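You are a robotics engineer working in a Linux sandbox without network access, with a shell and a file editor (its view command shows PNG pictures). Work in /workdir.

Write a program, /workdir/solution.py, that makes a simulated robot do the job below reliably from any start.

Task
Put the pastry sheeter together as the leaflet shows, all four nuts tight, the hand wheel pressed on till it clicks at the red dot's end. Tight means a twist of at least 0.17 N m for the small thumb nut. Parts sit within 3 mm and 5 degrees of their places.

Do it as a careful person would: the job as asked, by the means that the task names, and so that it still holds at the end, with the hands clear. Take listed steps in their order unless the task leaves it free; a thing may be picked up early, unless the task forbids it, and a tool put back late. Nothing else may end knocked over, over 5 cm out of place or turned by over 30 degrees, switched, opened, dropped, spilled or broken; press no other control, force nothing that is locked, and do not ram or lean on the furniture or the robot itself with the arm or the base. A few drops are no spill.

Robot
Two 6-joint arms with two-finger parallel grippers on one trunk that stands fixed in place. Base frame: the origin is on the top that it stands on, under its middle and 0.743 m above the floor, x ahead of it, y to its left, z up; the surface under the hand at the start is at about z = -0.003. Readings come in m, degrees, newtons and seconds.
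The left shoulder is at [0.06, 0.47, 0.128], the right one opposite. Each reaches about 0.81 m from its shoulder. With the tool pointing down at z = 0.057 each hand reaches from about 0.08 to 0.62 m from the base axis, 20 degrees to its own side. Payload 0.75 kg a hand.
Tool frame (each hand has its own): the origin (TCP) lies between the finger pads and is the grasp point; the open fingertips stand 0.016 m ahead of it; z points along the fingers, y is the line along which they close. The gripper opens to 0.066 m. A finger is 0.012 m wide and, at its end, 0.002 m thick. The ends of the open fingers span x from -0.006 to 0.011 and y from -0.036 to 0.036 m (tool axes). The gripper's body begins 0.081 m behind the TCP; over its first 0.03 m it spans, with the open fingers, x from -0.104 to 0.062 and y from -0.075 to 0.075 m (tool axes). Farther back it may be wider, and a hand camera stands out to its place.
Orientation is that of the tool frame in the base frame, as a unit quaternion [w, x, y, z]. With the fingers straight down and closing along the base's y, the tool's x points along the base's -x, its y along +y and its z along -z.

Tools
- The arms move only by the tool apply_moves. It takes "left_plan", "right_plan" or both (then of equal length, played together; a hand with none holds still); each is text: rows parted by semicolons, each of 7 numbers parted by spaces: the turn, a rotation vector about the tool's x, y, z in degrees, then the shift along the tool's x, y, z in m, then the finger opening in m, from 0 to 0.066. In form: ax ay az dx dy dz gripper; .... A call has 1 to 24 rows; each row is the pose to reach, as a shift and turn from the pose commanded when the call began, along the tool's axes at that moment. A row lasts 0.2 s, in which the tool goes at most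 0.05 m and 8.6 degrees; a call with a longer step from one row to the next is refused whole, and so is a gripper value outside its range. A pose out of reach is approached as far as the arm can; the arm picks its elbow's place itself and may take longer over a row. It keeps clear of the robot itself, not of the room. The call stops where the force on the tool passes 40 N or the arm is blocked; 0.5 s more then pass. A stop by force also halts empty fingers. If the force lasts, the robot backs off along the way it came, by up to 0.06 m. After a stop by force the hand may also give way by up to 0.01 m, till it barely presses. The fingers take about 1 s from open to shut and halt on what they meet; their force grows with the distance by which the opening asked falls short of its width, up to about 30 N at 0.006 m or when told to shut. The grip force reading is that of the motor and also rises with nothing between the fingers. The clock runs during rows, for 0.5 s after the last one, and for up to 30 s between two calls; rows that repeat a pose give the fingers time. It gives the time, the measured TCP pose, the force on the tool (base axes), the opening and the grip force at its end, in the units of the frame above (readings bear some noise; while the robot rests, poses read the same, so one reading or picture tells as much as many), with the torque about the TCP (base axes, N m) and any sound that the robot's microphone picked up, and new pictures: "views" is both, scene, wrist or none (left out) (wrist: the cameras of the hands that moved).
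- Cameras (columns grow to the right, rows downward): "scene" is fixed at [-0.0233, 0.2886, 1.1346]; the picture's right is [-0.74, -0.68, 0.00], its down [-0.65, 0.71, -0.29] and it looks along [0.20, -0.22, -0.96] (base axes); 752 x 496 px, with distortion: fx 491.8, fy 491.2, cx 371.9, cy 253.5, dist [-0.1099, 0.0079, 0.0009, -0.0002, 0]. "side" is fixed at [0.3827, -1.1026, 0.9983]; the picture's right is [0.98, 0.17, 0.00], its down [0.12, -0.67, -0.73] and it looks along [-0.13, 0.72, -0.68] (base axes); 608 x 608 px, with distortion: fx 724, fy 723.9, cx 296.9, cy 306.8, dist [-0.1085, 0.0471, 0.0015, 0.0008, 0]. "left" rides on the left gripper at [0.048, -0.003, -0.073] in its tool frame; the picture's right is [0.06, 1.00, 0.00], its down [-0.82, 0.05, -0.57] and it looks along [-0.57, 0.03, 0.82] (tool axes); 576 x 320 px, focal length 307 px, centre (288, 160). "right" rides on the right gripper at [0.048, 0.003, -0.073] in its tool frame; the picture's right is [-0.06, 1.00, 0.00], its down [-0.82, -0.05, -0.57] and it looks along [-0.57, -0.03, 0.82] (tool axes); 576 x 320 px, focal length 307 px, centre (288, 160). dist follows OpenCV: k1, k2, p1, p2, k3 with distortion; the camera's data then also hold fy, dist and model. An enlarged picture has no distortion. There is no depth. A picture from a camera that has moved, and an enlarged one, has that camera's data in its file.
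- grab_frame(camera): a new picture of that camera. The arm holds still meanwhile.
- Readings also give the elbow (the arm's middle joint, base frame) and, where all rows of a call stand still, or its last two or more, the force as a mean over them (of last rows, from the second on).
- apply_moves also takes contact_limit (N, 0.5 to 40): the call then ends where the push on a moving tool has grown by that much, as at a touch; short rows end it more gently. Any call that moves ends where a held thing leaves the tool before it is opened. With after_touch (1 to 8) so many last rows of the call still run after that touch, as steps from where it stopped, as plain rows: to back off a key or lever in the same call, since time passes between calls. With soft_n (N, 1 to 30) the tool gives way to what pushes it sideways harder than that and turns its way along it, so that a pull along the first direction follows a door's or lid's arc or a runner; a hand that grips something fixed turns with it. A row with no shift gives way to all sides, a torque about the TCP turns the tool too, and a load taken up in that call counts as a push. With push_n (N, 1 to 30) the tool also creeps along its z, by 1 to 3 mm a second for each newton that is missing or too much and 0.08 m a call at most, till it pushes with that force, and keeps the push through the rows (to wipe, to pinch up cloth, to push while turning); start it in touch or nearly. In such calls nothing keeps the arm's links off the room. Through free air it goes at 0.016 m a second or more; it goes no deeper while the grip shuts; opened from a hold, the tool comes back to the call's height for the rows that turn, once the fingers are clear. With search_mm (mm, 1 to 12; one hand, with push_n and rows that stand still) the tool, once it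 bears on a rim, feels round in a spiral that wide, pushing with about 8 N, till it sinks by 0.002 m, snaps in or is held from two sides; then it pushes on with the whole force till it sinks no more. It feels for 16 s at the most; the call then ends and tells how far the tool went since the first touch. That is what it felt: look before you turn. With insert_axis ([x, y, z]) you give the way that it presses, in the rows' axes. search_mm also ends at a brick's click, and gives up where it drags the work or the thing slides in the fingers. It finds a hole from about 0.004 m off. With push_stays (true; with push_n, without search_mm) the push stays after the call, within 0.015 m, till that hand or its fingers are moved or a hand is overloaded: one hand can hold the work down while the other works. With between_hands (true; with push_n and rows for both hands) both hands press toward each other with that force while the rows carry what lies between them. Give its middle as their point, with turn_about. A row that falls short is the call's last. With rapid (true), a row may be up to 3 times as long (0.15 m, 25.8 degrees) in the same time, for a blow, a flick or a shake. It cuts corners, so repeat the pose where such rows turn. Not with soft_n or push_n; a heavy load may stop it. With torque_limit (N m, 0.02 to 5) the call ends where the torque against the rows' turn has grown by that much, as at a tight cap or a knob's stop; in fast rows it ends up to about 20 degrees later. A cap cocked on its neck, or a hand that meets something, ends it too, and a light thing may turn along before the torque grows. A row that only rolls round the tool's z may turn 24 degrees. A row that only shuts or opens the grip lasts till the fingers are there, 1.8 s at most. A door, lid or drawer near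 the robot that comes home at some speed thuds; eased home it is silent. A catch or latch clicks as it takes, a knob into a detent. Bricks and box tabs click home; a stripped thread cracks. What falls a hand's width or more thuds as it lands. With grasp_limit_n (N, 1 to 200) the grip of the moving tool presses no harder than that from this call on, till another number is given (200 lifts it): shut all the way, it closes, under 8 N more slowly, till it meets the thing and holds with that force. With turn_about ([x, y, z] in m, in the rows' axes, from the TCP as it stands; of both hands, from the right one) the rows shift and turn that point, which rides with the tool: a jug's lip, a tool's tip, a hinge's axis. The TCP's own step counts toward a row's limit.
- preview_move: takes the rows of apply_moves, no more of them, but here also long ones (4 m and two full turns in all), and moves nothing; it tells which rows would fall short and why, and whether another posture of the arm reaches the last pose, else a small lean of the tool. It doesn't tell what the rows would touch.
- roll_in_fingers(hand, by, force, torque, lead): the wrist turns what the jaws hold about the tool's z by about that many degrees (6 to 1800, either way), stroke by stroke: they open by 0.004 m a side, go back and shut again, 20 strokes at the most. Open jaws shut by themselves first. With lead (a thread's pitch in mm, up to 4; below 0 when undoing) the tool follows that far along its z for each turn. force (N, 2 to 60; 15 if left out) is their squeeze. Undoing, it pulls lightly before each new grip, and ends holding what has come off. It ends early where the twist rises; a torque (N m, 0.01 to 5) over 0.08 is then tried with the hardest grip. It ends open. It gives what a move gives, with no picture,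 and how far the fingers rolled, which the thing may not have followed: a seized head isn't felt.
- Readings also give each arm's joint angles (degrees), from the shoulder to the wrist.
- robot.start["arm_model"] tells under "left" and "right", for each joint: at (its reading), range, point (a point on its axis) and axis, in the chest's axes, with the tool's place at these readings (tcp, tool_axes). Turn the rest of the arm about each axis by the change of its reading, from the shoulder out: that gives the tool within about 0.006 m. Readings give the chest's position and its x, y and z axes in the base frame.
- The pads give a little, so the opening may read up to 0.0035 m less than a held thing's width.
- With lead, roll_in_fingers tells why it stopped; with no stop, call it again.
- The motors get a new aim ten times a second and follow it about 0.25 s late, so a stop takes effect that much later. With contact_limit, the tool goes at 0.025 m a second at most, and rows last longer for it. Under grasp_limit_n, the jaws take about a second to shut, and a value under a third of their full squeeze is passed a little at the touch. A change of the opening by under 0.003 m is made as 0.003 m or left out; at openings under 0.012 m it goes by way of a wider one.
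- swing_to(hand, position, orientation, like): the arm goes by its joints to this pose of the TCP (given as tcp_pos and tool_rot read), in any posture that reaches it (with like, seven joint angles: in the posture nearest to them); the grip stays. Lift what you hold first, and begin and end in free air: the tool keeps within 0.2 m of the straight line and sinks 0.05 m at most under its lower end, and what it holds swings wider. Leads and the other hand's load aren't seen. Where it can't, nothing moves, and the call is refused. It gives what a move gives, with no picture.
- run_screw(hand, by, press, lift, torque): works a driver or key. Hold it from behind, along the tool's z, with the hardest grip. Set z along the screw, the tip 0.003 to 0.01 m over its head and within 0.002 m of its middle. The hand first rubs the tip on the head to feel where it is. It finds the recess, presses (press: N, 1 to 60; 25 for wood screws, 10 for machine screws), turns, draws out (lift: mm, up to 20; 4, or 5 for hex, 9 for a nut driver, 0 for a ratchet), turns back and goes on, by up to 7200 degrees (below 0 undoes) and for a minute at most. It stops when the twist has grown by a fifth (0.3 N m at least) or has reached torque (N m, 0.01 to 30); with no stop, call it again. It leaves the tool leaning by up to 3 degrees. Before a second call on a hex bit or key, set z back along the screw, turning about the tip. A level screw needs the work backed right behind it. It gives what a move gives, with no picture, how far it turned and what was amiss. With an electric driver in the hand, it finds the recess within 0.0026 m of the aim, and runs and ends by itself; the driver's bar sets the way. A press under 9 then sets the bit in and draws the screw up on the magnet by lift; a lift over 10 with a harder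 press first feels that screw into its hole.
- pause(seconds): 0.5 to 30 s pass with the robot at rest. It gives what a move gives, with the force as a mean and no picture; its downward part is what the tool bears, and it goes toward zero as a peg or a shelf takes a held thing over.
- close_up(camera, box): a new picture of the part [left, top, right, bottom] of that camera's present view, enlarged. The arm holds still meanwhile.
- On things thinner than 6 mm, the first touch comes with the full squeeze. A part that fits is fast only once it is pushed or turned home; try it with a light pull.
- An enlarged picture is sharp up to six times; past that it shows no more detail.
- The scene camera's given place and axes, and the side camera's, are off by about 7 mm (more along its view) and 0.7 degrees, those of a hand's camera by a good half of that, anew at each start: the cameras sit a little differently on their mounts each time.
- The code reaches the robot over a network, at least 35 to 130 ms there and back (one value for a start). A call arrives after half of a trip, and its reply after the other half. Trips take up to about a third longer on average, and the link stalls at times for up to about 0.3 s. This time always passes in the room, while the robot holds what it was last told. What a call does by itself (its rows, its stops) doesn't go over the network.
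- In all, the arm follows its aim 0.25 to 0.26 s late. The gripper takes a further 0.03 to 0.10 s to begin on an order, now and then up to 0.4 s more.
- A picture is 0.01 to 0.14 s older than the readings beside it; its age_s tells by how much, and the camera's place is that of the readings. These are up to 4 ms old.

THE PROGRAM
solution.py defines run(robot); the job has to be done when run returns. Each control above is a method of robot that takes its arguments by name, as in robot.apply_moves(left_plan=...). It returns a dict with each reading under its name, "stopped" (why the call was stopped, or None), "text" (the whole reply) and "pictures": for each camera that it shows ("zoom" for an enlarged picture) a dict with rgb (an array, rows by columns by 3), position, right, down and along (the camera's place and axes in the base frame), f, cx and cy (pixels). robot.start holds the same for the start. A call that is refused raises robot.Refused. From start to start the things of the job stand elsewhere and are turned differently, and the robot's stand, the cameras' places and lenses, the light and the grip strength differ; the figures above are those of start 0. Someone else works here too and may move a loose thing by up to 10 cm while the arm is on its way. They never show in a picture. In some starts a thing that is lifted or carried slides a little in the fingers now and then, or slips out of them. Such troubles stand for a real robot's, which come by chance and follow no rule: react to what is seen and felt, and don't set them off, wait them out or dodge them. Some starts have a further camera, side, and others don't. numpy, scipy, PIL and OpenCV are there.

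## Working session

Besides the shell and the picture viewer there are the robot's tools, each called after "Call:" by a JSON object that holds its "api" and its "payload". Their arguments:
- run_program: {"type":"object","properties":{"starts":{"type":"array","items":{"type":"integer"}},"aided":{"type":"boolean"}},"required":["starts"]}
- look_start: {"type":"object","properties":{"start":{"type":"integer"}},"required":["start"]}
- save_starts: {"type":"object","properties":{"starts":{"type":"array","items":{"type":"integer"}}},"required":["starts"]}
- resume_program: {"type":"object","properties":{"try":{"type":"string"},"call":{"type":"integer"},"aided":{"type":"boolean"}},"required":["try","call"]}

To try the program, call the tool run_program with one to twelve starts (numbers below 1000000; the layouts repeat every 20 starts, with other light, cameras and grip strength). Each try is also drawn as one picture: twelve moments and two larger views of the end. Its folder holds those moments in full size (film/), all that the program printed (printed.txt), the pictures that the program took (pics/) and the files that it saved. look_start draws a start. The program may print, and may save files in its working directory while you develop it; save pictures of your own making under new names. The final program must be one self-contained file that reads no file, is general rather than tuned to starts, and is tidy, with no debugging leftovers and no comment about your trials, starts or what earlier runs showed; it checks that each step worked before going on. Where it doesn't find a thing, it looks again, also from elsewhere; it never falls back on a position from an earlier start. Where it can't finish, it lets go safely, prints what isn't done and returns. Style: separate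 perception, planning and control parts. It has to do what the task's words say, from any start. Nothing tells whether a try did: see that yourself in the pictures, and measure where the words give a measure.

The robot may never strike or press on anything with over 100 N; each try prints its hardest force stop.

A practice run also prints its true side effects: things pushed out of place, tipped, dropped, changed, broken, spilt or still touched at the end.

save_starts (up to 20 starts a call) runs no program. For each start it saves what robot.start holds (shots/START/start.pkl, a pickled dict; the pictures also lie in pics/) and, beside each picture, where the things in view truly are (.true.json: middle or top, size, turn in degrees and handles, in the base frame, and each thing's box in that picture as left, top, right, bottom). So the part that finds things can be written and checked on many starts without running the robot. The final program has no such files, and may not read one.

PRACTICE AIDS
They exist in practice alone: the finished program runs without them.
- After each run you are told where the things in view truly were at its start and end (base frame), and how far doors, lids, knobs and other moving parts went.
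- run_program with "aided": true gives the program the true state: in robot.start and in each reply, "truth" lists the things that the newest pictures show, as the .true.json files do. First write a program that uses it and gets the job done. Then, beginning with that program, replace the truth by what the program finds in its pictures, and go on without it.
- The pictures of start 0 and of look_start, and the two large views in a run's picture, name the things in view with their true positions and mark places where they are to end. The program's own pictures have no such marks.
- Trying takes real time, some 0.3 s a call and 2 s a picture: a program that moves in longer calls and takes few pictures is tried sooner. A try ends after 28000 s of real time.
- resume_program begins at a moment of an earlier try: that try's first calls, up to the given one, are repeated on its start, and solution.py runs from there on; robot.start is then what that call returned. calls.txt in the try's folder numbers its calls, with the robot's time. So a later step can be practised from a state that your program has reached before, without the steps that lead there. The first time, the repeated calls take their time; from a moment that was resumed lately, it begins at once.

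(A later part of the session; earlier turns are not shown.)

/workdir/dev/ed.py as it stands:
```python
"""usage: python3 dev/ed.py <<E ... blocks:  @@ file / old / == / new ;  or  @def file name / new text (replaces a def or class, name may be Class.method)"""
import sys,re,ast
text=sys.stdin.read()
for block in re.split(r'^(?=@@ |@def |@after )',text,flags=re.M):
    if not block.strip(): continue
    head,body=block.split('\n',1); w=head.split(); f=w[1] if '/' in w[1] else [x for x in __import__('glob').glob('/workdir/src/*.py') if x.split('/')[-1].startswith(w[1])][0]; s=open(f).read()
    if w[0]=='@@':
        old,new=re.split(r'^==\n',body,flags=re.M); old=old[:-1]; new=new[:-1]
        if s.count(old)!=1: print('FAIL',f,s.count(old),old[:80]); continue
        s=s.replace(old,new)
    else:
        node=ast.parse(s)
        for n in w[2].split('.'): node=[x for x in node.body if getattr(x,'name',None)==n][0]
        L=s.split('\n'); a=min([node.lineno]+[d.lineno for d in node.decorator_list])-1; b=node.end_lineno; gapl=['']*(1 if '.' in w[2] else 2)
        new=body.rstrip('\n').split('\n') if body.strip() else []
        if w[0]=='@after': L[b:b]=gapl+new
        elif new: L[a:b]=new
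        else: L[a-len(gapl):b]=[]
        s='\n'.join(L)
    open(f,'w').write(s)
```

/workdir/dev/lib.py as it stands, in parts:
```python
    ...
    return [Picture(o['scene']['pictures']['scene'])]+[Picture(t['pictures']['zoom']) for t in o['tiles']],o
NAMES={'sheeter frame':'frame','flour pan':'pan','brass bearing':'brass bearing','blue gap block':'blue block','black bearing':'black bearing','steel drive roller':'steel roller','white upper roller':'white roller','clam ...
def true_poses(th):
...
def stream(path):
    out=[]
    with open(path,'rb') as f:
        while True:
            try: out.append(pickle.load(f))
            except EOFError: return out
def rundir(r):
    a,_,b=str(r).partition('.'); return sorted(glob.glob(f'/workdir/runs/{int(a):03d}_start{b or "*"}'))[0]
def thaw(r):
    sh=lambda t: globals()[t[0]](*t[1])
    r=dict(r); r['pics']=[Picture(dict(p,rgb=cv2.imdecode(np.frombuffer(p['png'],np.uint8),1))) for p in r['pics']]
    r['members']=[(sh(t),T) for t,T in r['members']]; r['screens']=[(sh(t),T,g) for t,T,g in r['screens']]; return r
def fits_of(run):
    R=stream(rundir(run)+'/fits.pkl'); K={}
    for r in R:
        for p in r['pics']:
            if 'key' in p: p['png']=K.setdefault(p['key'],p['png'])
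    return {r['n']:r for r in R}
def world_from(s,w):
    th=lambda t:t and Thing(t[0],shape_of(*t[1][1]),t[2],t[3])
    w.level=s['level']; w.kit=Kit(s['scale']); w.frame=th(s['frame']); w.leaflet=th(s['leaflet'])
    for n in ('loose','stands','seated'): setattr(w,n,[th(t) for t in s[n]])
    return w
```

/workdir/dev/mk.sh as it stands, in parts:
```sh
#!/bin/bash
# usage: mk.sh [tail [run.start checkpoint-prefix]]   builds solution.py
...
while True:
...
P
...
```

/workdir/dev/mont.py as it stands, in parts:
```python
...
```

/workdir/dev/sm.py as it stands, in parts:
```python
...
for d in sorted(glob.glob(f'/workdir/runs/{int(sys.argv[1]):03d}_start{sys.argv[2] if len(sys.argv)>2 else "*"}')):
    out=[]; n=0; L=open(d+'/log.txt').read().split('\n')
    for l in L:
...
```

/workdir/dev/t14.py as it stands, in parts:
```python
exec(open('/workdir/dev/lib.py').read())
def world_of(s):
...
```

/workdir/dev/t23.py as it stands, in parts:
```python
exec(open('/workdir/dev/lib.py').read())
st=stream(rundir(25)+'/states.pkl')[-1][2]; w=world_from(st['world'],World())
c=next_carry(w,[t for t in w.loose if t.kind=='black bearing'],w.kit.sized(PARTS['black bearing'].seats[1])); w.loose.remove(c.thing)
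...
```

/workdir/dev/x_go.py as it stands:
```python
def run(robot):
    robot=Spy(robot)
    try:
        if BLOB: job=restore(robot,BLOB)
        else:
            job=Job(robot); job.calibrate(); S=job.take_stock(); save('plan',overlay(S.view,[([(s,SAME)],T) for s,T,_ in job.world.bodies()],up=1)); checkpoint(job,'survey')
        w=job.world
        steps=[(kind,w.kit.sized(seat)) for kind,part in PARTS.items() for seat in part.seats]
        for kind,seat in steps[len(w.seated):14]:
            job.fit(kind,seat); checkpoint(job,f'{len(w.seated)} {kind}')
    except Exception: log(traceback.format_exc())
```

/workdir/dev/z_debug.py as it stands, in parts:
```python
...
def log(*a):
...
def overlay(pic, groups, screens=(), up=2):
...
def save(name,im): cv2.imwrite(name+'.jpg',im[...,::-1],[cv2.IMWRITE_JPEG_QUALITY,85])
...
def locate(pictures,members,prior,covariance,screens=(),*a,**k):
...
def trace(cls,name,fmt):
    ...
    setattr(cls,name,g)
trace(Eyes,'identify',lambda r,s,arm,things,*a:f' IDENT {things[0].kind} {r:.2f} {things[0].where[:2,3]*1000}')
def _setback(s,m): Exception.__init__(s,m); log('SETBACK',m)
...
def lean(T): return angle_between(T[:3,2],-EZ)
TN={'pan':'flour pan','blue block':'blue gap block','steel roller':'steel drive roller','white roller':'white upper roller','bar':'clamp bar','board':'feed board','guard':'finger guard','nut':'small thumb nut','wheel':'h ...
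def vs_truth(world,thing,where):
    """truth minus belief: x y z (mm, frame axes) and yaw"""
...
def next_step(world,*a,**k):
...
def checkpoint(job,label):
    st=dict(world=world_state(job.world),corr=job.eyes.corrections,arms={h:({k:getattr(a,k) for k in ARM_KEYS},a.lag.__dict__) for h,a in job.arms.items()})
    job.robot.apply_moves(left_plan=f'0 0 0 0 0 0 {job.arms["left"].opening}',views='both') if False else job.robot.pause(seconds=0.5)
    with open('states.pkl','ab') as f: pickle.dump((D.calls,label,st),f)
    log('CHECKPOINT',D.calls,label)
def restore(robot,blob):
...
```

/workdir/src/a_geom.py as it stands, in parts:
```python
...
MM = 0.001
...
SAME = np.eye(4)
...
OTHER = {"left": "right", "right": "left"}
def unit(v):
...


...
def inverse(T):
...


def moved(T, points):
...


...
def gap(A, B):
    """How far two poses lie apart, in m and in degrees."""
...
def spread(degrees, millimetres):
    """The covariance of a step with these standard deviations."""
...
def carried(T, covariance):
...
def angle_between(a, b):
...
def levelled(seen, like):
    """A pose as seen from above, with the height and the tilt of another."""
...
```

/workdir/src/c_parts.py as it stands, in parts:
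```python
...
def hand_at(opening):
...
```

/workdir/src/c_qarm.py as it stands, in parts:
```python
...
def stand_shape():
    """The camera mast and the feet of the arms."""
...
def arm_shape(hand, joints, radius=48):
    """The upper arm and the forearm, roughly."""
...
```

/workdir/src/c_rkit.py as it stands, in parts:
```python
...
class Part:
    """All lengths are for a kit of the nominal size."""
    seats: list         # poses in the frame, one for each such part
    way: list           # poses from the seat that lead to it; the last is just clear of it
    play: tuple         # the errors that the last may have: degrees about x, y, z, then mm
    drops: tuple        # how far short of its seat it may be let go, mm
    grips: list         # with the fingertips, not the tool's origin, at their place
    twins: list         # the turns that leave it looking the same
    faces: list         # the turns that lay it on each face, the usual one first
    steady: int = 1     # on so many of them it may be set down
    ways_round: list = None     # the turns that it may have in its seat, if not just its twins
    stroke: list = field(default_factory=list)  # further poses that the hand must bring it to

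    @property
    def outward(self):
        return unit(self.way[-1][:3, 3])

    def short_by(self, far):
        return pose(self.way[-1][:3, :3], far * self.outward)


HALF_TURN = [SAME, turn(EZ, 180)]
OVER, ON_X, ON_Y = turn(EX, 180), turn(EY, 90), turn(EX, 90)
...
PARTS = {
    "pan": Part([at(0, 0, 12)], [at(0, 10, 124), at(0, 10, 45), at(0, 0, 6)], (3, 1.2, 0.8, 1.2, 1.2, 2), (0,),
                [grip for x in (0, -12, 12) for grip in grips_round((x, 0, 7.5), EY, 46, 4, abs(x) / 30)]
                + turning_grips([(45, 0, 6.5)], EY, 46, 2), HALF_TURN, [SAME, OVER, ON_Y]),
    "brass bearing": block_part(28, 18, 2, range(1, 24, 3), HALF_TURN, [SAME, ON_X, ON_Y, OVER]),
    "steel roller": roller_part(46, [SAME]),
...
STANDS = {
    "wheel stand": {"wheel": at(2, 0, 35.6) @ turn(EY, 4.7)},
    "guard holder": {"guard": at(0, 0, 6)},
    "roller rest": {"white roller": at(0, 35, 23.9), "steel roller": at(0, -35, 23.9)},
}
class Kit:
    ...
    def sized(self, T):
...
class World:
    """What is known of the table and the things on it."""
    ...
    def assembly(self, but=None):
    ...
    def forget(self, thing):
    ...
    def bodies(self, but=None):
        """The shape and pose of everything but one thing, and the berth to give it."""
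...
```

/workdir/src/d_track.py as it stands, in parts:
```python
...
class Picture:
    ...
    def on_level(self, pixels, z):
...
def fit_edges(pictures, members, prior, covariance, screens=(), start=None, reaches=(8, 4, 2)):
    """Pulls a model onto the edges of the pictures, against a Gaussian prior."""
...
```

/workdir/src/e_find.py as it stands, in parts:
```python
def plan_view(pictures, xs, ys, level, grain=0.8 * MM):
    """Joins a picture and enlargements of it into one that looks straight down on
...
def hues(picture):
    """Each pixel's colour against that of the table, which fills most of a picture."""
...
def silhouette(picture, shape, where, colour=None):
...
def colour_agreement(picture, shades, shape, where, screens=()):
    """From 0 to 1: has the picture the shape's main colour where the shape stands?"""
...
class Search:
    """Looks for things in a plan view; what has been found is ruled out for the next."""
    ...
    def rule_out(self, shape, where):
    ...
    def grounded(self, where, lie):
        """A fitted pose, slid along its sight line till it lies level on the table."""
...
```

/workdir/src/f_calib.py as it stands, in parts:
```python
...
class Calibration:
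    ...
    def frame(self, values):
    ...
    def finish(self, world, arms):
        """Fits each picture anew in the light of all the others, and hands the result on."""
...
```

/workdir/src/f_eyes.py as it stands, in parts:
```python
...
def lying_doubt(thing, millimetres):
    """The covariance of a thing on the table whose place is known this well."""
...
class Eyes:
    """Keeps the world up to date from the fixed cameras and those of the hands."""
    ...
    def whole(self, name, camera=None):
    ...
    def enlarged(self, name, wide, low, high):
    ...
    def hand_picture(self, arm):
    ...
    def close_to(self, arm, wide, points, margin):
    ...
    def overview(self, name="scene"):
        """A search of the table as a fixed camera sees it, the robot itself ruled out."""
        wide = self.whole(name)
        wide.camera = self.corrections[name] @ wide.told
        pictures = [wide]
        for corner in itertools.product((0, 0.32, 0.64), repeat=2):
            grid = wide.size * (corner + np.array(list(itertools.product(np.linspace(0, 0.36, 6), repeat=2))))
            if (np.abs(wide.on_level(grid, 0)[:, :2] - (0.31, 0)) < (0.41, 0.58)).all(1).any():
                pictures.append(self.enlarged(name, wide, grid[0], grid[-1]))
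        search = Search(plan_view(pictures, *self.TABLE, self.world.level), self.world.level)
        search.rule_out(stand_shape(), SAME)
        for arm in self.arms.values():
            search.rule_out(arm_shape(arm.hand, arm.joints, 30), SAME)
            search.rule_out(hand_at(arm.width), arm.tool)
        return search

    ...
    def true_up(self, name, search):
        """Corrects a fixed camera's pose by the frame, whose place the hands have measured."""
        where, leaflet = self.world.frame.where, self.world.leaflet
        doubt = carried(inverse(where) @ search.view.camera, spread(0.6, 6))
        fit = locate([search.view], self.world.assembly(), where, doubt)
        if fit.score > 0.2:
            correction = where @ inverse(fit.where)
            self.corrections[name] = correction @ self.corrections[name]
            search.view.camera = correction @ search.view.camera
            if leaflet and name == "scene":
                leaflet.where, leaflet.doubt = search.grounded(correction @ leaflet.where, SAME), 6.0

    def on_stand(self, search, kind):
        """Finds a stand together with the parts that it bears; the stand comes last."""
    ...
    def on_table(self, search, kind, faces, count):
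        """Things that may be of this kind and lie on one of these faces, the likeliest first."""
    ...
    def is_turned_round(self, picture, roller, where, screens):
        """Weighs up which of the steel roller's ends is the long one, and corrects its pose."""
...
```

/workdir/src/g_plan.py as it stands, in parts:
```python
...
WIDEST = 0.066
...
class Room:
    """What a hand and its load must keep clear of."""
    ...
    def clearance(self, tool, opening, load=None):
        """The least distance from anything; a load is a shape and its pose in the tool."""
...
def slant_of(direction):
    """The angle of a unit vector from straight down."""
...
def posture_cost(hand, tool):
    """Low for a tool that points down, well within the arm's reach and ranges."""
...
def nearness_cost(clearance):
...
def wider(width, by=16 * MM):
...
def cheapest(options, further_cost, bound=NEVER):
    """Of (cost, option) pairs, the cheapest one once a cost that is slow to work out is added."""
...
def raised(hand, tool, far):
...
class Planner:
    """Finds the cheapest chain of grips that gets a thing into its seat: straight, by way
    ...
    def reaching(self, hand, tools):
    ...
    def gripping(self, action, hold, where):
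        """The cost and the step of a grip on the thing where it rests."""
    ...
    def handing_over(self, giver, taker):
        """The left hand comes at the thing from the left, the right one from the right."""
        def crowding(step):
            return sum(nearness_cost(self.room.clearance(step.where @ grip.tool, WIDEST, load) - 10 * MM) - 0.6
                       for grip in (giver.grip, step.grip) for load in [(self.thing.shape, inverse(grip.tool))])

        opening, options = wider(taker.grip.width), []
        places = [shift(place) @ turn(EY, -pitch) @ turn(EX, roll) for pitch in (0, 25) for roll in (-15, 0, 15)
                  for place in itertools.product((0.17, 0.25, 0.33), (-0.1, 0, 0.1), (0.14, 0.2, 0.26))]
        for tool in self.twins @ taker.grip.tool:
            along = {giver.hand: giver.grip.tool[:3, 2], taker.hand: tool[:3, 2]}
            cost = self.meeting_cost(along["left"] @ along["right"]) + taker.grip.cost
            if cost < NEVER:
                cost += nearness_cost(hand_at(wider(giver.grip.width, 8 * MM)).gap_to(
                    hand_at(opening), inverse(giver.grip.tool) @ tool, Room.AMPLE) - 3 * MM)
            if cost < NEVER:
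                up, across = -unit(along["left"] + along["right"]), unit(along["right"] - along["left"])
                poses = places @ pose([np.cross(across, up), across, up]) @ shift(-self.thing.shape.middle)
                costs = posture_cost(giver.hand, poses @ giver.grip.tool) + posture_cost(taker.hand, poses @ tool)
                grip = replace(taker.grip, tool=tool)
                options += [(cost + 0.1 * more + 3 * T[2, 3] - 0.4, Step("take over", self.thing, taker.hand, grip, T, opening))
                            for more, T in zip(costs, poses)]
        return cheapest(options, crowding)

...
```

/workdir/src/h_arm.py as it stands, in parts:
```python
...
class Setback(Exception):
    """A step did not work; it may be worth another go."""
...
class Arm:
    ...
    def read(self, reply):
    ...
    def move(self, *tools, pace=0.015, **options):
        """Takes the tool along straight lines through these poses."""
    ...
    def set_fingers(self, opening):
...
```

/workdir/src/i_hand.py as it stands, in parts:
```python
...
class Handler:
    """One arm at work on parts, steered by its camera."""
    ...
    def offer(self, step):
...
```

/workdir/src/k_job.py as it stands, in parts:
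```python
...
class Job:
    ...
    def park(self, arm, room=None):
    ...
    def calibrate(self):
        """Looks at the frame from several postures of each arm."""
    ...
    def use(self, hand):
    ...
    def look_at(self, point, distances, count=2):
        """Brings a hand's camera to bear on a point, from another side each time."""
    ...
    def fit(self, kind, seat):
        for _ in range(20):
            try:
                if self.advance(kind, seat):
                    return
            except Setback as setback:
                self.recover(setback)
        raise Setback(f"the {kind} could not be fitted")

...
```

```bash
cd /workdir && python3 dev/ed.py <<'E'
@after f_eyes Eyes.on_table
    def lies_near(self, pictures, kind, point, screens):
        """For each of its faces, the likeliest way for a part to lie on it near a point."""
        level, half = self.world.level, self.world.kit.shape(kind).radius + 0.035
        search = Search(plan_view(pictures, *(point[:2, None] + (-half, half)), level, half / 170), level)
        for shape, where, _ in screens:
            search.rule_out(shape, where)
        return [thing for face in PARTS[kind].faces for thing in self.on_table(search, kind, [face], 0)[:1]]
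E
cat > dev/t24.py <<'E'
exec(open('/workdir/dev/lib.py').read())
for run in sys.argv[1:]:
    st=stream(rundir(run)+'/states.pkl')[0]; w=world_from(st[2]['world'],World()); e=Eyes.__new__(Eyes); e.world=w
    L=open(rundir(run)+'/log.txt').read(); last=int(re.findall(r'fit#(\d+)',L[:L.index('CHECKPOINT')])[-1]); out=[]
    for n,r in fits_of(run).items():
        kind=r['members'][0][0][1][0]
        if n>last or len(r['members'])>1 or kind not in ('nut','brass bearing','black bearing','blue block','bar','board','pan'): continue
        r=thaw(r); t=time.time(); sh=r['members'][0][0]; p=moved(r['where'],sh.middle); o=[]
        for th in e.lies_near(r['pics'],kind,p,r['screens']):
            f=locate(r['pics'],[(sh,SAME)],th.where,lying_doubt(th,2),r['screens']); j=int(np.argmin([angle_between(F[2,:3],th.where[2,:3]) for F in PARTS[kind].faces]))
            o.append(f'{j}:{f.score*100:.0f}/{f.closure*100:.0f}')
        out.append(f'{kind[:3]}({slant_of(unit(p-r["pics"][0].camera[:3,3])):.0f}) '+' '.join(o))
    print(run,' | '.join(out),'%.1fs'%(time.time()-t))
E
sed -i '1a import re' dev/t24.py; python3 dev/t24.py 28.20 28.21 28.22
```

```text
28.20 boa(26) 0:68/71 1:21/4 3:23/14 | boa(26) 0:64/66 1:34/34 2:37/17 3:40/45 | pan(26) 0:36/29 1:51/31 2:45/37 | blu(26) 0:74/76 2:25/28 | blu(14) 0:73/68 2:24/22 | nut(26) 0:69/79 1:27/28 2:54/63 | nut(26) 0:66/77 1:28/31 2:44/57 | nut(27) 0:70/81 1:30/33 2:44/60 | nut(26) 0:70/82 1:30/33 2:47/63 | bra(26) 0:63/61 1:35/19 2:32/31 3:59/56 | bra(26) 0:72/77 1:34/32 2:27/28 3:57/46 | bla(26) 0:82/90 1:28/19 2:30/33 3:56/49 | bla(26) 0:75/86 1:24/19 2:24/24 3:56/45 | bar(27) 0:84/83 1:35/25 | bar(27) 0:77/76 1:44/57 0.7s
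28.21 boa(38) 0:68/74 1:26/23 3:22/11 | boa(38) 0:71/72 1:28/26 3:21/17 | pan(26) 0:41/32 1:49/31 2:45/27 | blu(26) 0:61/57 2:24/25 | blu(26) 0:54/44 1:17/8 | nut(26) 0:57/61 1:26/23 2:32/56 | nut(26) 0:61/63 1:28/32 2:52/64 | nut(26) 0:60/63 1:25/32 2:41/60 | nut(26) 0:57/60 1:28/30 2:34/51 | bra(26) 0:67/72 1:33/41 2:23/30 3:61/43 | bra(27) 0:56/61 1:29/17 2:25/25 3:50/38 | bla(26) 0:67/76 1:26/16 2:31/20 3:56/58 | bla(26) 0:61/58 1:27/18 2:29/16 3:52/54 | bar(38) 0:49/29 1:34/8 | bar(26) 0:46/21 1:30/16 | bar(26) 0:74/63 1:46/55 2:18/8 0.7s
28.22 boa(26) 0:51/46 1:22/23 2:22/10 3:20/21 | boa(26) 0:51/51 1:24/26 2:26/20 3:32/38 | pan(26) 0:45/42 1:51/25 2:29/24 | blu(27) 0:71/70 2:23/22 | blu(27) 0:70/76 2:28/31 | nut(26) 0:66/70 1:32/26 2:51/62 | nut(26) 0:65/61 1:31/28 2:50/56 | nut(26) 0:68/72 1:32/30 2:43/61 | nut(26) 0:70/76 1:32/32 2:42/58 | bra(27) 0:70/72 1:31/34 2:27/24 3:56/43 | bra(26) 0:76/78 1:38/43 2:24/21 3:59/41 | bla(26) 0:83/86 1:33/35 2:31/27 3:59/52 | bla(26) 0:70/74 1:23/20 2:22/23 3:56/52 | bar(26) 0:76/63 1:53/59 | bar(26) 0:77/78 1:54/63 0.6s
```

```bash
cd /workdir && cat dev/vc.py | head -20; for s in 20 21 22; do grep -B1 "IDENT pan" runs/028_start$s/log.txt | head -1 | cut -c1-60; done
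```

```text
"""vc.py run: n[p|r|w] ... : crops round the fitted model, bold overlay -> dev/m.png"""
exec(open('/workdir/dev/lib.py').read())
ims=[]
for a in sys.argv[1:]:
    if ':' in a: F=fits_of(a[:-1]); continue
    r=thaw(F[int(a.rstrip('prw'))]); p=r['pics'][-1 if 'w' in a else 0]; W=r['prior' if 'p' in a else 'where']
    px=p.pixels(moved(W,r['members'][0][0].points)); lo,hi=np.maximum(px.min(0),0),np.minimum(px.max(0),p.size); c=(lo+hi)/2; z=440/(max(hi-lo)*1.25+10)
    if p.camera[2,1]>0: z=-z
    im=cv2.warpAffine(p.rgb,np.c_[z*np.eye(2),220-z*(c-0.5)],(440,440),flags=cv2.INTER_CUBIC)
    if 'r' not in a:
        pts,t,rim=visible_edges(p,r['members'],W,r['screens'])
        for q,k in zip(p.pixels(moved(W,pts)),rim): cv2.circle(im,tuple(((z*(q-c)+220)*16).astype(int)),14,(255,0,255) if k else (0,255,255),-1,cv2.LINE_AA,4)
    cv2.putText(im,f"{a} {r['score']:.2f}",(6,20),0,.6,(255,255,0),2); ims.append(im)
mont(ims,'/workdir/dev/m.png',min(3,len(ims)),0,1)
[81 148s]    fit#39 pan s=0.50/0.56 n=300 st=2.5 [-0.94  0.5
[81 160s]    fit#39 pan s=0.46/0.36 n=281 st=1.8 [ 0.27 -0.0
[81 159s]    fit#39 pan s=0.45/0.34 n=290 st=1.5 [ 0.32 -0.1
```

```bash
cd /workdir && python3 dev/vc.py 28.20: 39r 39 28.22: 39r
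```

```text
(no output)
```

View /workdir/dev/m.png

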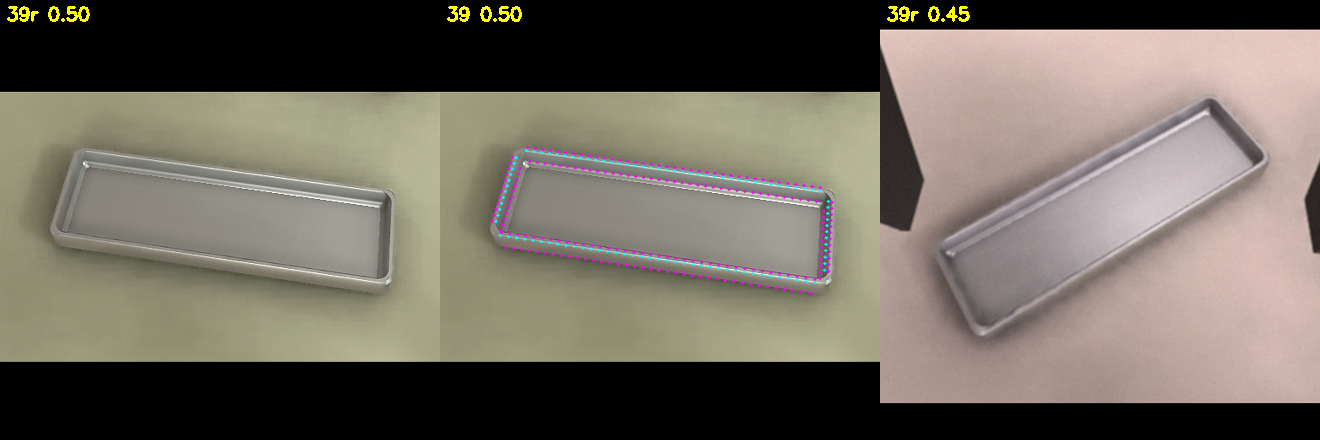

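```bash
cd /workdir && python3 dev/ed.py <<'E'
@@ c_rkit
HALF_TURN, [SAME, OVER, ON_Y]),
==
HALF_TURN, [SAME, OVER]),
@@ c_rkit
        self.loose, self.stands, self.seated = [], [], []
==
        self.loose, self.stands, self.seated = [], [], []
        self.last_seen = {}     # for each kind, where a hand last dealt with it
        self.mishaps = []       # tool poses at which a step has failed
@after c_rkit World.forget
    def missing(self, kind):
        return len(PARTS[kind].seats) - sum(thing.kind == kind for thing in self.loose + self.seated)
@@ c_rkit
    fast: bool = False  # whether it has been screwed tight or has clicked home
==
    fast: bool = False  # whether it has been screwed tight or has clicked home

    @property
    def middle(self):
        return moved(self.where, self.shape.middle)
@def f_eyes Eyes.overview
    def overview(self, name="scene"):
        """A search of the table as a fixed camera sees it, the robot itself ruled out."""
        wide = self.whole(name)
        wide.camera = self.corrections[name] @ wide.told
        pictures = [wide]
        for corner in itertools.product((0, 0.32, 0.64), repeat=2):
            grid = wide.size * (corner + np.array(list(itertools.product(np.linspace(0, 0.36, 6), repeat=2))))
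            if (np.abs(wide.on_level(grid, 0)[:, :2] - (0.31, 0)) < (0.41, 0.58)).all(1).any():
                pictures.append(self.enlarged(name, wide, grid[0], grid[-1]))
        return self.search(plan_view(pictures, *self.TABLE, self.world.level))

    def survey(self, arm, point):
        """The same for the table round a point, as a hand's camera sees it."""
        return self.search(plan_view([self.hand_picture(arm)], *(point[:2, None] + (-0.17, 0.17)), self.world.level))

    def search(self, view):
        search = Search(view, self.world.level)
        search.rule_out(stand_shape(), SAME)
        for arm in self.arms.values():
            search.rule_out(arm_shape(arm.hand, arm.joints, 30), SAME)
            search.rule_out(hand_at(arm.width), arm.tool)
        return search
@def f_eyes Eyes.true_up
    def true_up(self, name, search):
        """Corrects a fixed camera's pose by the frame, whose place the hands have measured."""
        where = self.world.frame.where
        doubt = carried(inverse(where) @ search.view.camera, spread(0.6, 6))
        fit = locate([search.view], self.world.assembly(), where, doubt)
        if fit.score > 0.2:
            self.corrections[name] = where @ inverse(fit.where)

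    def is_gone(self, search, thing):
        """Whether a thing's place is in plain view without the thing."""
        fit = fit_edges([search.view], [(thing.shape, SAME)], thing.where, lying_doubt(thing, 3), reaches=(6, 4, 2))
        covered = silhouette(search.view, thing.shape, thing.where) > 0
        return (covered.any() and search.taken[covered].mean() < 0.2
                and fit.closure * colour_agreement(search.view, search.shades, thing.shape, fit.where) < 0.1)
@def f_eyes Eyes.candidates
    def candidates(self, search, kind, any_face):
        """Groups of things that may hold a missing part of this kind, the likeliest first."""
        stand = next((name for name, parts in STANDS.items() if kind in parts), None)
        if stand and not any(thing.kind == stand for thing in self.world.stands):
            yield from self.on_stand(search, stand)
        faces, places = PARTS[kind].faces if any_face else PARTS[kind].faces[:1], []
        for thing in self.on_table(search, kind, faces, self.world.missing(kind)):
            if all(np.linalg.norm(thing.middle - place) > 0.015 + 0.4 * thing.shape.radius for place in places):
                places.append(thing.middle)
                yield [thing]
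@@ f_eyes
        places = {name: kit.sized(T) for name, T in {**STANDS[kind], kind: SAME}.items()}
==
        places = {name: kit.sized(T) for name, T in STANDS[kind].items() if self.world.missing(name)} | {kind: SAME}
@def f_eyes Eyes.identify
    def pictures_of(self, arm, things):
        wide = self.hand_picture(arm)
        margin = 0.025 * wide.f / gap(wide.camera, things[0].where)[0]
        close = self.close_to(arm, wide, np.vstack([moved(t.where, t.shape.points) for t in things]), margin)
        return wide, close, self.screens(wide, arm, things[0])

    def identify(self, arms, things):
        """Checks that a stand and its parts are about where they are thought to be, and
        gives them at their true poses. Each of the arms looks from another side."""
        first = things[0]
        for arm in arms:
            wide, close, screens = self.pictures_of(arm, things)
            members = [(thing.shape, inverse(first.where) @ thing.where) for thing in things]
            fit = locate([close], members, first.where, lying_doubt(first, 9), screens, count=6)
            if fit.closure * colour_agreement(wide, hues(wide), first.shape, fit.where, screens) < 0.25:
                continue
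            correction = levelled(fit.where, first.where) @ inverse(first.where)
            for thing in things:
                thing.where, thing.doubt = correction @ thing.where, 2.0
            for thing in things[:-1]:
                around = screens + [(other.shape, other.where, 0.0) for other in things if other is not thing]
                thing.where = locate([close], [(thing.shape, SAME)], thing.where, lying_doubt(thing, 2), around).where
                if thing.kind == "steel roller":
                    self.is_turned_round(close, thing, thing.where, around)
            return things
        return []

    def recognise(self, arms, thing):
        """The same for a part on the table, which may lie on any of its faces."""
        merits, best = {}, []
        for arm in arms:
            wide, close, screens = self.pictures_of(arm, [thing])
            if not best:
                options = self.lies_near([wide, close], thing.kind, thing.middle, screens)
                merits = {option: 0.04 * (face_of(option) == 0) for option in options + [replace(thing)]}
            shades, seen = hues(wide), []
            for option in merits:
                fit = locate([close], [(option.shape, SAME)], option.where, lying_doubt(option, option.doubt), screens)
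                option.where, option.doubt = levelled(fit.where, option.where), 2.0
                merits[option] += 0.75 * fit.score + 0.25 * fit.closure + 0.2 * np.log(fit.count + 1)
                seen += [option] * bool(fit.closure * colour_agreement(wide, shades, option.shape, fit.where, screens) > 0.25)
            best = sorted(set(seen + best), key=merits.get)[-1:]
            if best and all(merits[best[0]] > merit + 0.12 for option, merit in merits.items()
                            if face_of(option) != face_of(best[0])):
                break
        return best
@after f_eyes lying_doubt
def face_of(thing):
    part = PARTS[thing.kind]
    return int(np.argmax([max((face @ twin)[2, :3] @ thing.where[2, :3] for twin in part.twins) for face in part.faces]))
@@ g_plan
            return (max(0, nearness_cost(least) - 0.5) + 0.1 * posture_cost(hand, raised(hand, tool, 0.03))
                    + (step.opening < wider(grip.width)))
==
            return (max(0, nearness_cost(least) - 0.5) + 0.1 * posture_cost(hand, raised(hand, tool, 0.03))
                    + (step.opening < wider(grip.width)) + self.wariness(tool))
@@ g_plan
            cost = max(nearness_cost(self.room.clearance(T, wider(grip.width, 6 * MM)))
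                       for T in ends @ step.twin @ grip.tool)
==
            cost = max(nearness_cost(self.room.clearance(T, wider(grip.width, 6 * MM)))
                       for T in ends @ step.twin @ grip.tool) + self.wariness(step.tool(self.world))
@@ g_plan
            return sum(nearness_cost(self.room.clearance(step.where @ grip.tool, WIDEST, load) - 10 * MM) - 0.6
                       for grip in (giver.grip, step.grip) for load in [(self.thing.shape, inverse(grip.tool))])
==
            return self.wariness(step.tool(self.world)) + sum(
                nearness_cost(self.room.clearance(step.where @ grip.tool, WIDEST, load) - 10 * MM) - 0.6
                for grip in (giver.grip, step.grip) for load in [(self.thing.shape, inverse(grip.tool))])
@after g_plan Planner.__init__
    def wariness(self, tool):
        """A pose like one at which a step has failed is less welcome."""
        return sum(max(0, 2 - sum(np.divide(gap(tool, T), (0.02, 20)))) for T in self.world.mishaps)
@@ g_plan
    drop: float = 0.0       # how far short of the seat it is let go
==
    drop: float = 0.0       # how far short of the seat it is let go

    def tool(self, world):
        return (world.frame.where @ self.where @ self.twin if self.action == "seat" else self.where) @ self.grip.tool
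@after g_plan next_step
def parking_step(world, thing, hold):
    """The step that puts a held thing down anywhere, on the face that is nearest to hand."""
    planner = Planner(world, thing, SAME, hold)
    return cheapest([(planner.reaching(hold.hand, spot @ planner.twins @ hold.grip.tool).min(), spot)
                     for spot in planner.spots(120, len(planner.part.faces))],
                    lambda spot: planner.gripping("set down", hold, spot)[0])
@def g_plan parking_step
def parking_step(world, thing, hold):
    """The step that puts a held thing down anywhere, on any face."""
    planner = Planner(world, thing, SAME, hold)
    spots = sorted(planner.spots(120, planner.part.faces),
                   key=lambda spot: planner.reaching(hold.hand, spot @ planner.twins @ hold.grip.tool).min())
    return next(filter(None, (planner.gripping("set down", hold, spot)[1] for spot in spots)), None)
@@ g_plan
    def spots(self, count):
==
    def spots(self, count, faces):
@@ g_plan
enumerate(self.part.faces[:self.part.steady]):
==
enumerate(faces):
@@ g_plan
*self.spots(spots)]
==
*self.spots(spots, self.part.faces[:self.part.steady])]
@def k_job Job.inspect
    def inspect(self, things):
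        """Takes a closer look at what was seen from afar; gives what is truly there."""
        distances = 0.2 + 0.6 * things[0].shape.radius + np.array([0, 0.06])
        arms = self.look_at(np.mean([thing.middle for thing in things], 0), distances)
        return self.eyes.identify(arms, things) if things[1:] else self.eyes.recognise(arms, things[0])
@def k_job Job.missing
@def k_job Job.take_stock
    def overview(self, name="scene"):
        for arm in self.arms.values():
            self.park(arm)
        return self.eyes.overview(name)

    def take_stock(self, search, kinds, any_face):
        """Finds the parts of these kinds that are not accounted for."""
        world = self.world
        for shape, where, _ in world.bodies():
            search.rule_out(shape, where)
        for kind in filter(world.missing, kinds):
            for things in itertools.islice(self.eyes.candidates(search, kind, any_face), world.missing(kind) + 2):
                for thing in self.inspect(things):
                    (world.stands if thing.kind in STANDS else world.loose).append(thing)
                    search.rule_out(thing.shape, thing.where)
                if not world.missing(kind):
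                    break

    def searches(self, kind):
        """Views of the table in which a lost part may be, the likeliest first."""
        world = self.world
        search = self.overview()
        search.rule_out(world.frame.shape, world.frame.where)
        for thing in [thing for thing in world.loose + world.stands if self.eyes.is_gone(search, thing)]:
            world.forget(thing)
        yield search
        last = np.r_[world.last_seen.get(kind, world.frame.middle)[:2], world.level]
        for arm in self.look_at(last, (0.26, 0.32)):
            yield self.eyes.survey(arm, last)
        if "side" in self.eyes.corrections:
            yield self.overview("side")
        grid = np.array(list(itertools.product((0.02, 0.26, 0.5), (-0.48, -0.24, 0, 0.24, 0.48), [world.level])))
        for point in sorted(grid, key=lambda point: np.linalg.norm(point - last)):
            for arm in self.look_at(point, (0.28, 0.34), 1):
                yield self.eyes.survey(arm, point)

    def look_for(self, kind):
        for index, search in enumerate(self.searches(kind)):
            self.take_stock(search, [kind] if index else MOST_STRIKING_FIRST, True)
            if not self.world.missing(kind):
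                return
@@ k_job
def parking_pose(hand):
==
MOST_STRIKING_FIRST = ("white roller", "board", "pan", "guard", "wheel", "blue block", "nut", "brass bearing",
                       "black bearing", "bar", "steel roller")


def parking_pose(hand):
@@ k_job
        calibration.finish(world, self.arms)
        return calibration
==
        calibration.finish(world, self.arms)
        for name in eyes.corrections:
            eyes.true_up(name, eyes.overview(name))

    def get_ready(self):
        self.calibrate()
        search, leaflet = self.overview(), self.world.leaflet
        if leaflet:
            leaflet.where, leaflet.doubt = search.grounded(self.eyes.corrections["scene"] @ leaflet.where, SAME), 6.0
        self.take_stock(search, MOST_STRIKING_FIRST, False)
        for kind in filter(self.world.missing, MOST_STRIKING_FIRST):
            self.look_for(kind)
@@ c_rkit
        for things in (self.loose, self.seated):
==
        for things in (self.loose, self.stands, self.seated):
@def k_job Job.fit
@def k_job Job.recover
@def k_job Job.plan
    def holder(self):
        return next((handler for handler in self.handlers.values() if handler.arm.held), None)

    def plan(self, kind, seat):
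        world, holder = self.world, self.holder()
        if holder:
            thing, hold = holder.arm.held, holder.hold()
            return next_step(world, [(thing, hold)], seat) or parking_step(world, thing, hold)
        if world.missing(kind):
            self.look_for(kind)
        return next_step(world, [(thing, thing.where) for thing in world.loose if thing.kind == kind], seat)
@def k_job Job.advance
    def carry_out(self, step):
        handler, partner = self.handlers[step.hand], self.handlers[OTHER[step.hand]]
        if step.action == "take over":
            self.use(partner.hand)
            partner.offer(step)
        else:
            self.use(step.hand)
        {"pick up": handler.pick_up, "set down": handler.set_down, "take over": handler.take_over,
         "seat": handler.seat}[step.action](step)

    def recover(self, step):
        """Takes note of a step that has failed, and gets the hands clear."""
        world = self.world
        world.mishaps.append(step.tool(world))
        world.last_seen[step.thing.kind] = self.arms[step.hand].tool[:3, 3]
        for handler in self.handlers.values():
            handler.get_clear()

    def fit(self, kind, seat):
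        """Takes a part to its seat step by step, planning anew after each."""
        self.world.mishaps.clear()
        for _ in range(30):
            step = self.plan(kind, seat)
            if step is None:
                raise Setback(f"there is no {kind} that a hand can bring to its place")
            try:
                self.carry_out(step)
                if step.action == "seat":
                    return
            except Setback:
                self.recover(step)
        raise Setback(f"the {kind} could not be fitted")
@after i_hand Handler.hold
    def get_clear(self):
        """Raises the hand till it and its load stand free."""
        arm, room = self.arm, Room(self.world)
        for far in np.arange(0, 0.16, 0.01):
            tool = raised(self.hand, arm.tool, far)
            if room.clearance(tool, WIDEST, arm.load) > 8 * MM:
                break
        if far:
            arm.move(tool, pace=0.006, touching=True)
        if not arm.held and arm.opening < WIDEST:
            arm.set_fingers(WIDEST)
@@ dev/z_debug.py
trace(Eyes,'identify',lambda r,s,arm,things,*a:f' IDENT {things[0].kind} {r:.2f} {things[0].where[:2,3]*1000}')
==
trace(Job,'inspect',lambda r,s,things:f' IDENT {things[0].kind} {(things[0].middle[:2]*1000).round()} '+(f'face {face_of(r[0])} {(r[0].middle[:2]*1000).round()} {vs_truth(s.world,r[0],inverse(s.world.frame.where)@r[0].where)}' if r else 'NO'))
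_is_gone=Eyes.is_gone
def is_gone(s,search,t):
    r=_is_gone(s,search,t); r and log(' GONE',t.kind); return r
Eyes.is_gone=is_gone
@@ dev/x_go.py
job.calibrate(); S=job.take_stock(); save('plan',overlay(S.view,[([(s,SAME)],T) for s,T,_ in job.world.bodies()],up=1)); checkpoint
==
job.get_ready(); checkpoint
@@ dev/x_go.py
:14]
==
:18]
E
dev/mk.sh go 29 10
```

```text
2784 solution.pyresume runs/029_start20 691
```

Call:
{"api": "resume_program", "payload": {"try": "029_start20", "call": 691, "aided": true}}

```text
start 20: the program ran to its end; ended at 1971 s after 648 calls; force stops 0; side effects: none; picture: runs/038_start20/film.png
truly, at the start (base frame, m): sheeter frame middle [0.304, 0.019, 0.057], turned 77.0 degrees; flour pan middle [0.368, 0.251, 0.003], turned 101.0 degrees; brass bearing middle [0.403, -0.157, 0.005], turned -148.0 degrees; brass bearing middle [0.226, -0.429, 0.005], turned -28.0 degrees; blue gap block middle [0.141, -0.154, 0.015], turned 168.0 degrees; blue gap block middle [0.263, -0.53, 0.015], turned 116.0 degrees; black bearing middle [0.543, -0.331, 0.008], turned 10.0 degrees; black bearing middle [0.407, -0.314, 0.008], turned 71.0 degrees; steel drive roller middle [0.111, 0.271, 0.019], turned -34.0 degrees; white upper roller middle [0.171, 0.242, 0.019], turned 146.0 degrees; clamp bar middle [0.307, -0.167, 0.002], turned -83.0 degrees; feed board middle [0.48, 0.247, 0.02], turned 91.0 degrees; clamp bar middle [0.461, -0.159, 0.002], turned -179.0 degrees; feed board middle [0.362, 0.475, 0.02], turned -165.0 degrees; finger guard middle [0.141, -0.023, 0.019], turned -101.0 degrees; small thumb nut middle [0.335, -0.232, 0.004], turned -125.0 degrees
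truly, at the end (base frame, m):
```

```bash
cd /workdir && python3 dev/sm.py 38; grep -v "fit#\|z=\|^    [ ~^a-z]\|twist.* 0.13 False" runs/038*/log.txt | tr -s ' ' | cut -c1-130 | head -90
```

```text
start20 H boaR:7 guaL:5 barR:5 T barL:4 nutR:5 nutR:4 T <1192 nut has slipped out of fingers> T <1250 OOR> <1252 OOR> <1254 OOR> <1256 OOR> <1281 nut has slipped out of fingers> <1339 there is no free way for arm>
[706 926s] IDENT board [450. 248.] face 1 [451. 249.] T[ 1.7 2.3 -0.3 0.4]
[706 926s] PLAN pick up: board left lean 9 drop 0 at [0.47 0.25 0.02] 0.9s
[720 941s] PICKED board w=16.0/16.7 off [ 0.1 -0.7 -0. 0.3 -0.1 -0. ]
[720 941s] PLAN take over: board right lean 45 drop 0 at [ 0.25 -0.08 0.12] 0.8s
[738 963s] PICKED board w=51.5/52.0 off [ 0.1 0. 0.3 1.2 -0.5 0.1]
[738 963s] PLAN seat: board right lean 7 drop 7 at [ 0. -0.05 0.01] 0.0s
[745 980s] WATCH from [ 230. -126. 118.]
[772 999s] SEATED board [ 0.5 0.1 0.1 0.1 0.8 -0.5] T[ 1.4 -0.4 -0.3 0. ]
[773 1000s] CHECKPOINT 773 11 board
[773 1000s] PLAN pick up: guard left lean 7 drop 0 at [ 0.14 -0.02 0. ] 0.3s
[786 1018s] PICKED guard w=2.7/3.7 off [ 0. -0.8 -0.1 0.5 0.1 -0.7]
[786 1018s] PLAN seat: guard left lean 8 drop 1 at [ 0. -0.03 0.07] 0.0s
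[791 1027s] WATCH from [-61. 244. 267.]
[812 1044s] SEATED guard [ 0.6 0.1 -0.1 0.8 0.5 0.2] T[ 0.5 -0.7 0. 0. ]
[813 1045s] CHECKPOINT 813 12 guard
[813 1045s] PLAN pick up: bar right lean 0 drop 0 at [ 0.3 -0.16 -0. ] 0.4s
[828 1064s] PICKED bar w=15.8/16.7 off [ 0. -0.6 -0.6 -0. -0.8 0.7]
[828 1064s] PLAN seat: bar right lean 0 drop 1 at [-0.08 0. 0.1 ] 0.0s
[833 1072s] WATCH from [150. -69. 188.]
[854 1087s] SEATED bar [ 0.1 0.4 0.1 0.2 0.6 -0.2] T[-0.1 0.2 0.1 0. ]
[855 1088s] CHECKPOINT 855 13 bar
[855 1088s] PLAN pick up: bar right lean 0 drop 0 at [ 0.46 -0.15 -0. ] 0.5s
[870 1107s] PICKED bar w=15.8/16.7 off [ 0. -0.7 -0.4 -0.7 -0.8 0.4]
[870 1107s] PLAN set down: bar right lean 0 drop 0 at [ 0.11 0.05 -0. ] 0.5s
[880 1125s] PLAN pick up: bar left lean 0 drop 0 at [ 0.11 0.05 -0. ] 0.2s
[896 1146s] PICKED bar w=15.8/16.7 off [-0.2 -0.2 -0.4 -0.2 -0. 0.4]
[896 1146s] PLAN seat: bar left lean 0 drop 1 at [0.08 0. 0.1 ] 0.0s
[901 1156s] WATCH from [-102. -166. 191.]
[919 1169s] SEATED bar [-0.7 0.5 -0. -0.1 -0.2 -0.2] T[ 0.1 -0.2 0.1 0. ]
[920 1170s] CHECKPOINT 920 14 bar
[920 1170s] PLAN pick up: nut right lean 0 drop 0 at [ 0.31 -0.39 -0. ] 2.1s
[936 1194s] PICKED nut w=20.3/21.0 off [ 0.2 -0.1 -0.1 -0. -0.7 1.2]
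[936 1194s] PLAN seat: nut right lean 0 drop 0 at [-0.08 -0.02 0.11] 0.1s
[942 1205s] WATCH from [101. 139. 188.]
[963 1222s] nut at 5.4 F [-3. -5. -2.]
[981 1281s] nut at 3.9 F [-1. -2. -1.]
[999 1339s] nut at 2.5 F [-2. -2. -1.]
[1017 1397s] nut at 1.0 F [ 0. -1. 0.]
[1028 1437s] > apply_moves stopped in row 14 (right hand): the torque grew by the amount asked; the commanded pose is now the meas
[1029 1438s] twist 145 0.13 True
[1031 1438s] nut at 0.1 F [-1. -1. -0.]
[1035 1448s] twist 50 0.34 False
[1039 1456s] twist 50 0.28 False
[1042 1462s] > apply_moves stopped in row 7 (right hand): the torque grew by the amount asked; the commanded pose is now the measu
[1043 1463s] twist 50 0.24 True
[1045 1463s] nut at 0.2 F [-1. -1. -1.]
[1046 1465s] SEATED nut [ 0. 0. -90. 0. 0. 0.2] T[-159.6 -62.7 -114. -22. ]
[1047 1466s] CHECKPOINT 1047 15 nut
[1047 1466s] PLAN pick up: nut right lean 0 drop 0 at [ 0.43 -0.26 -0. ] 2.1s
[1067 1490s] PICKED nut w=20.1/21.0 off [ 0. 0.6 -0.1 0.3 -0.8 0.7]
[1067 1490s] PLAN seat: nut right lean 0 drop 0 at [-0.08 0.02 0.11] 0.1s
[1073 1502s] WATCH from [142. 116. 192.]
[1091 1521s] nut at 5.4 F [ 1. 2. -0.]
[1109 1579s] nut at 3.9 F [2. 4. 1.]
[1127 1637s] nut at 2.5 F [2. 4. 1.]
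[1145 1696s] nut at 0.9 F [ 1. 4. -1.]
[1156 1738s] > apply_moves stopped in row 15 (right hand): the torque grew by the amount asked; the commanded pose is now the meas
[1157 1739s] twist 145 0.13 True
[1159 1739s] nut at 0.3 F [0. 1. 1.]
[1163 1748s] twist 50 0.34 False
[1167 1757s] twist 50 0.28 False
[1170 1762s] > apply_moves stopped in row 6 (right hand): the torque grew by the amount asked; the commanded pose is now the measu
[1171 1764s] twist 50 0.24 True
[1173 1764s] nut at 0.7 F [-0. 0. -0.]
[1174 1766s] SEATED nut [ 0. 0. -60. 0. 0. 0.7] T[-159.6 -111. -114. -22. ]
[1175 1767s] CHECKPOINT 1175 16 nut
[1175 1767s] PLAN pick up: nut right lean 0 drop 0 at [ 0.41 -0.21 -0. ] 3.6s
[1191 1790s] PICKED nut w=20.3/21.0 off [-0.1 0. -0.1 -0.1 -0.8 -0.1]
[1191 1790s] PLAN set down: nut right lean 0 drop 0 at [ 0.17 -0.05 -0. ] 1.6s
[1192 1794s] > apply_moves stopped in row 7 (right hand): the held thing left the tool; the commanded pose is now the measured one
[1192 1794s] SETBACK the nut has slipped out of the fingers
[1211 1810s] IDENT nut [ 426. -175.] face 2 [ 427. -177.] T[-73.9 81.1 -0.4 -33. ]
[1211 1810s] PLAN pick up: nut right lean 0 drop 0 at [ 0.33 -0.23 -0. ] 2.7s
[1229 1827s] PICKED nut w=20.3/21.0 off [ 0.2 -0.1 -0. -0.6 -0.7 1.9]
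[1229 1827s] PLAN set down: nut right lean 0 drop 0 at [ 0.08 0.08 -0. ] 1.6s
[1237 1841s] PLAN pick up: nut left lean 0 drop 0 at [ 0.08 0.08 -0. ] 0.8s
[1250 1860s] > apply_moves left hand out of reach, approached as far as the arm can: row 2 (row 2: the arm would meet the robot's 
[1252 1860s] > apply_moves left hand out of reach, approached as far as the arm can: row 1 (row 1: the arm would meet the robot's 
[1254 1861s] > apply_moves left hand out of reach, approached as far as the arm can: row 1 (row 1: the arm would meet the robot's 
[1256 1862s] > apply_moves left hand out of reach, approached as far as the arm can: row 1 (row 1: the arm would meet the robot's 
[1260 1865s] PICKED nut w=19.9/21.0 off [-0.5 0.4 0. -0.9 0.1 7.9]
[1260 1865s] PLAN seat: nut left lean 1 drop 0 at [ 0.08 -0.02 0.11] 0.1s
[1266 1875s] WATCH from [-184. -131. 274.]
[1281 1885s] > apply_moves stopped in row 2 (left hand): the held thing left the tool; the commanded pose is now the measured one
[1281 1885s] SETBACK the nut has slipped out of the fingers
[1339 1971s] SETBACK there is no free way for the arm
[1339 1971s] Traceback (most recent call last):
 File "solution.py", line 2782, in run
 File "solution.py", line 2655, in fit
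 File "solution.py", line 2630, in plan
```

```bash
cd /workdir; grep "out of reach" runs/038*/log.txt | head -1 | cut -c90-330; awk -F'[][ ]' '$2>=1256' runs/038*/log.txt | grep "z=\|SETB" | tr -s ' ' | cut -c1-130; grep "File" runs/038*/log.txt | sed 's/.* in //' | tr '\n' ' '; sed -n 60,88p src/c_qarm.py; python3 - <<'E'
import cv2,numpy as np
im=cv2.imread('/workdir/runs/038_start20/film.png'); cv2.imwrite('/workdir/dev/m.png',im[600:])
E
```

```text
ow 2 (row 2: the arm would meet the robot's body; short by 0.007 m and 0.0 degrees)
[1271 1877s] z=135 err [ 0.1 0.1 -0.1 0.2 -1.1 0.3] F [-3 4 -2] slip [ 0.1 -0.3 6.7] T[ -0.4 -0.7 0.6 -44.9]
[1274 1879s] z=121 err [-0.4 -0.1 -0. 0.5 -0.9 -0.5] F [0 0 0] slip [-0.1 -0.3 6.6] T[ -0.8 0. 1.2 -45. ]
[1277 1881s] z=121 err [-0.1 -0.1 -0.3 -0.6 -0.3 -0. ] F [-4 3 -2] slip [-0.2 -0.2 6.5] T[ -0.7 -0.7 0.8 -44.7]
[1280 1883s] z=119 err [-0.1 0.2 -0.2 -0.9 -0.2 1.2] F [ 3 -4 0] slip [-0.2 -0.2 6.4] T[ -0.4 -0.8 1.1 -44.8]
[1281 1885s] SETBACK the nut has slipped out of the fingers
[1339 1971s] SETBACK there is no free way for the arm
run fit plan look_for searches look_at travel def gravity_torques(hand, joints):
    poses = link_poses(hand, joints)
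    masses = np.array([mass for mass, _ in MASSES])
    centres = np.array([moved(T, centre) for T, (_, centre) in zip(poses, MASSES)])
    levers = [masses[index:] @ (centres[index:] - T[:3, 3]) for index, T in enumerate(poses)]
    return (np.cross(levers, -9.81 * EZ) * joint_axes(hand, poses)).sum(1)


@functools.lru_cache(maxsize=None)
def stand_shape():
    """The camera mast and the feet of the arms."""
    solids = [cylinder((0, 0, 0), (0, 0, 30), 56, "black", pitch=8),
              box((-32, 32), (-30, 30), (0, 65), "black", pitch=8),
              cylinder((0, 0, 20), (-190, 0, 700), 17, "black", pitch=8),
              cylinder((-190, -45, 700), (-190, 45, 700), 45, "black", pitch=20)]
    for y in (-470, 470):
        solids += [box((-160, 168), (y - 112, y + 112), (-5, 12), "black", pitch=20),
                   cylinder((60, y, 0), (60, y, 30), 105, "black", pitch=15),
                   cylinder((60, y, 0), (60, y, 165), 72, "black", pitch=15)]
    return Shape(solids)


def arm_shape(hand, joints, radius=48):
    """The upper arm and the forearm, roughly."""
    places = [T[:3, 3] / MM for T in link_poses(hand, joints)]
    return Shape([cylinder(places[a], places[b] + 40 * unit(places[b] - places[a]), radius, "black", pitch=30)
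                  for a, b in ((1, 2), (2, 4))])
```

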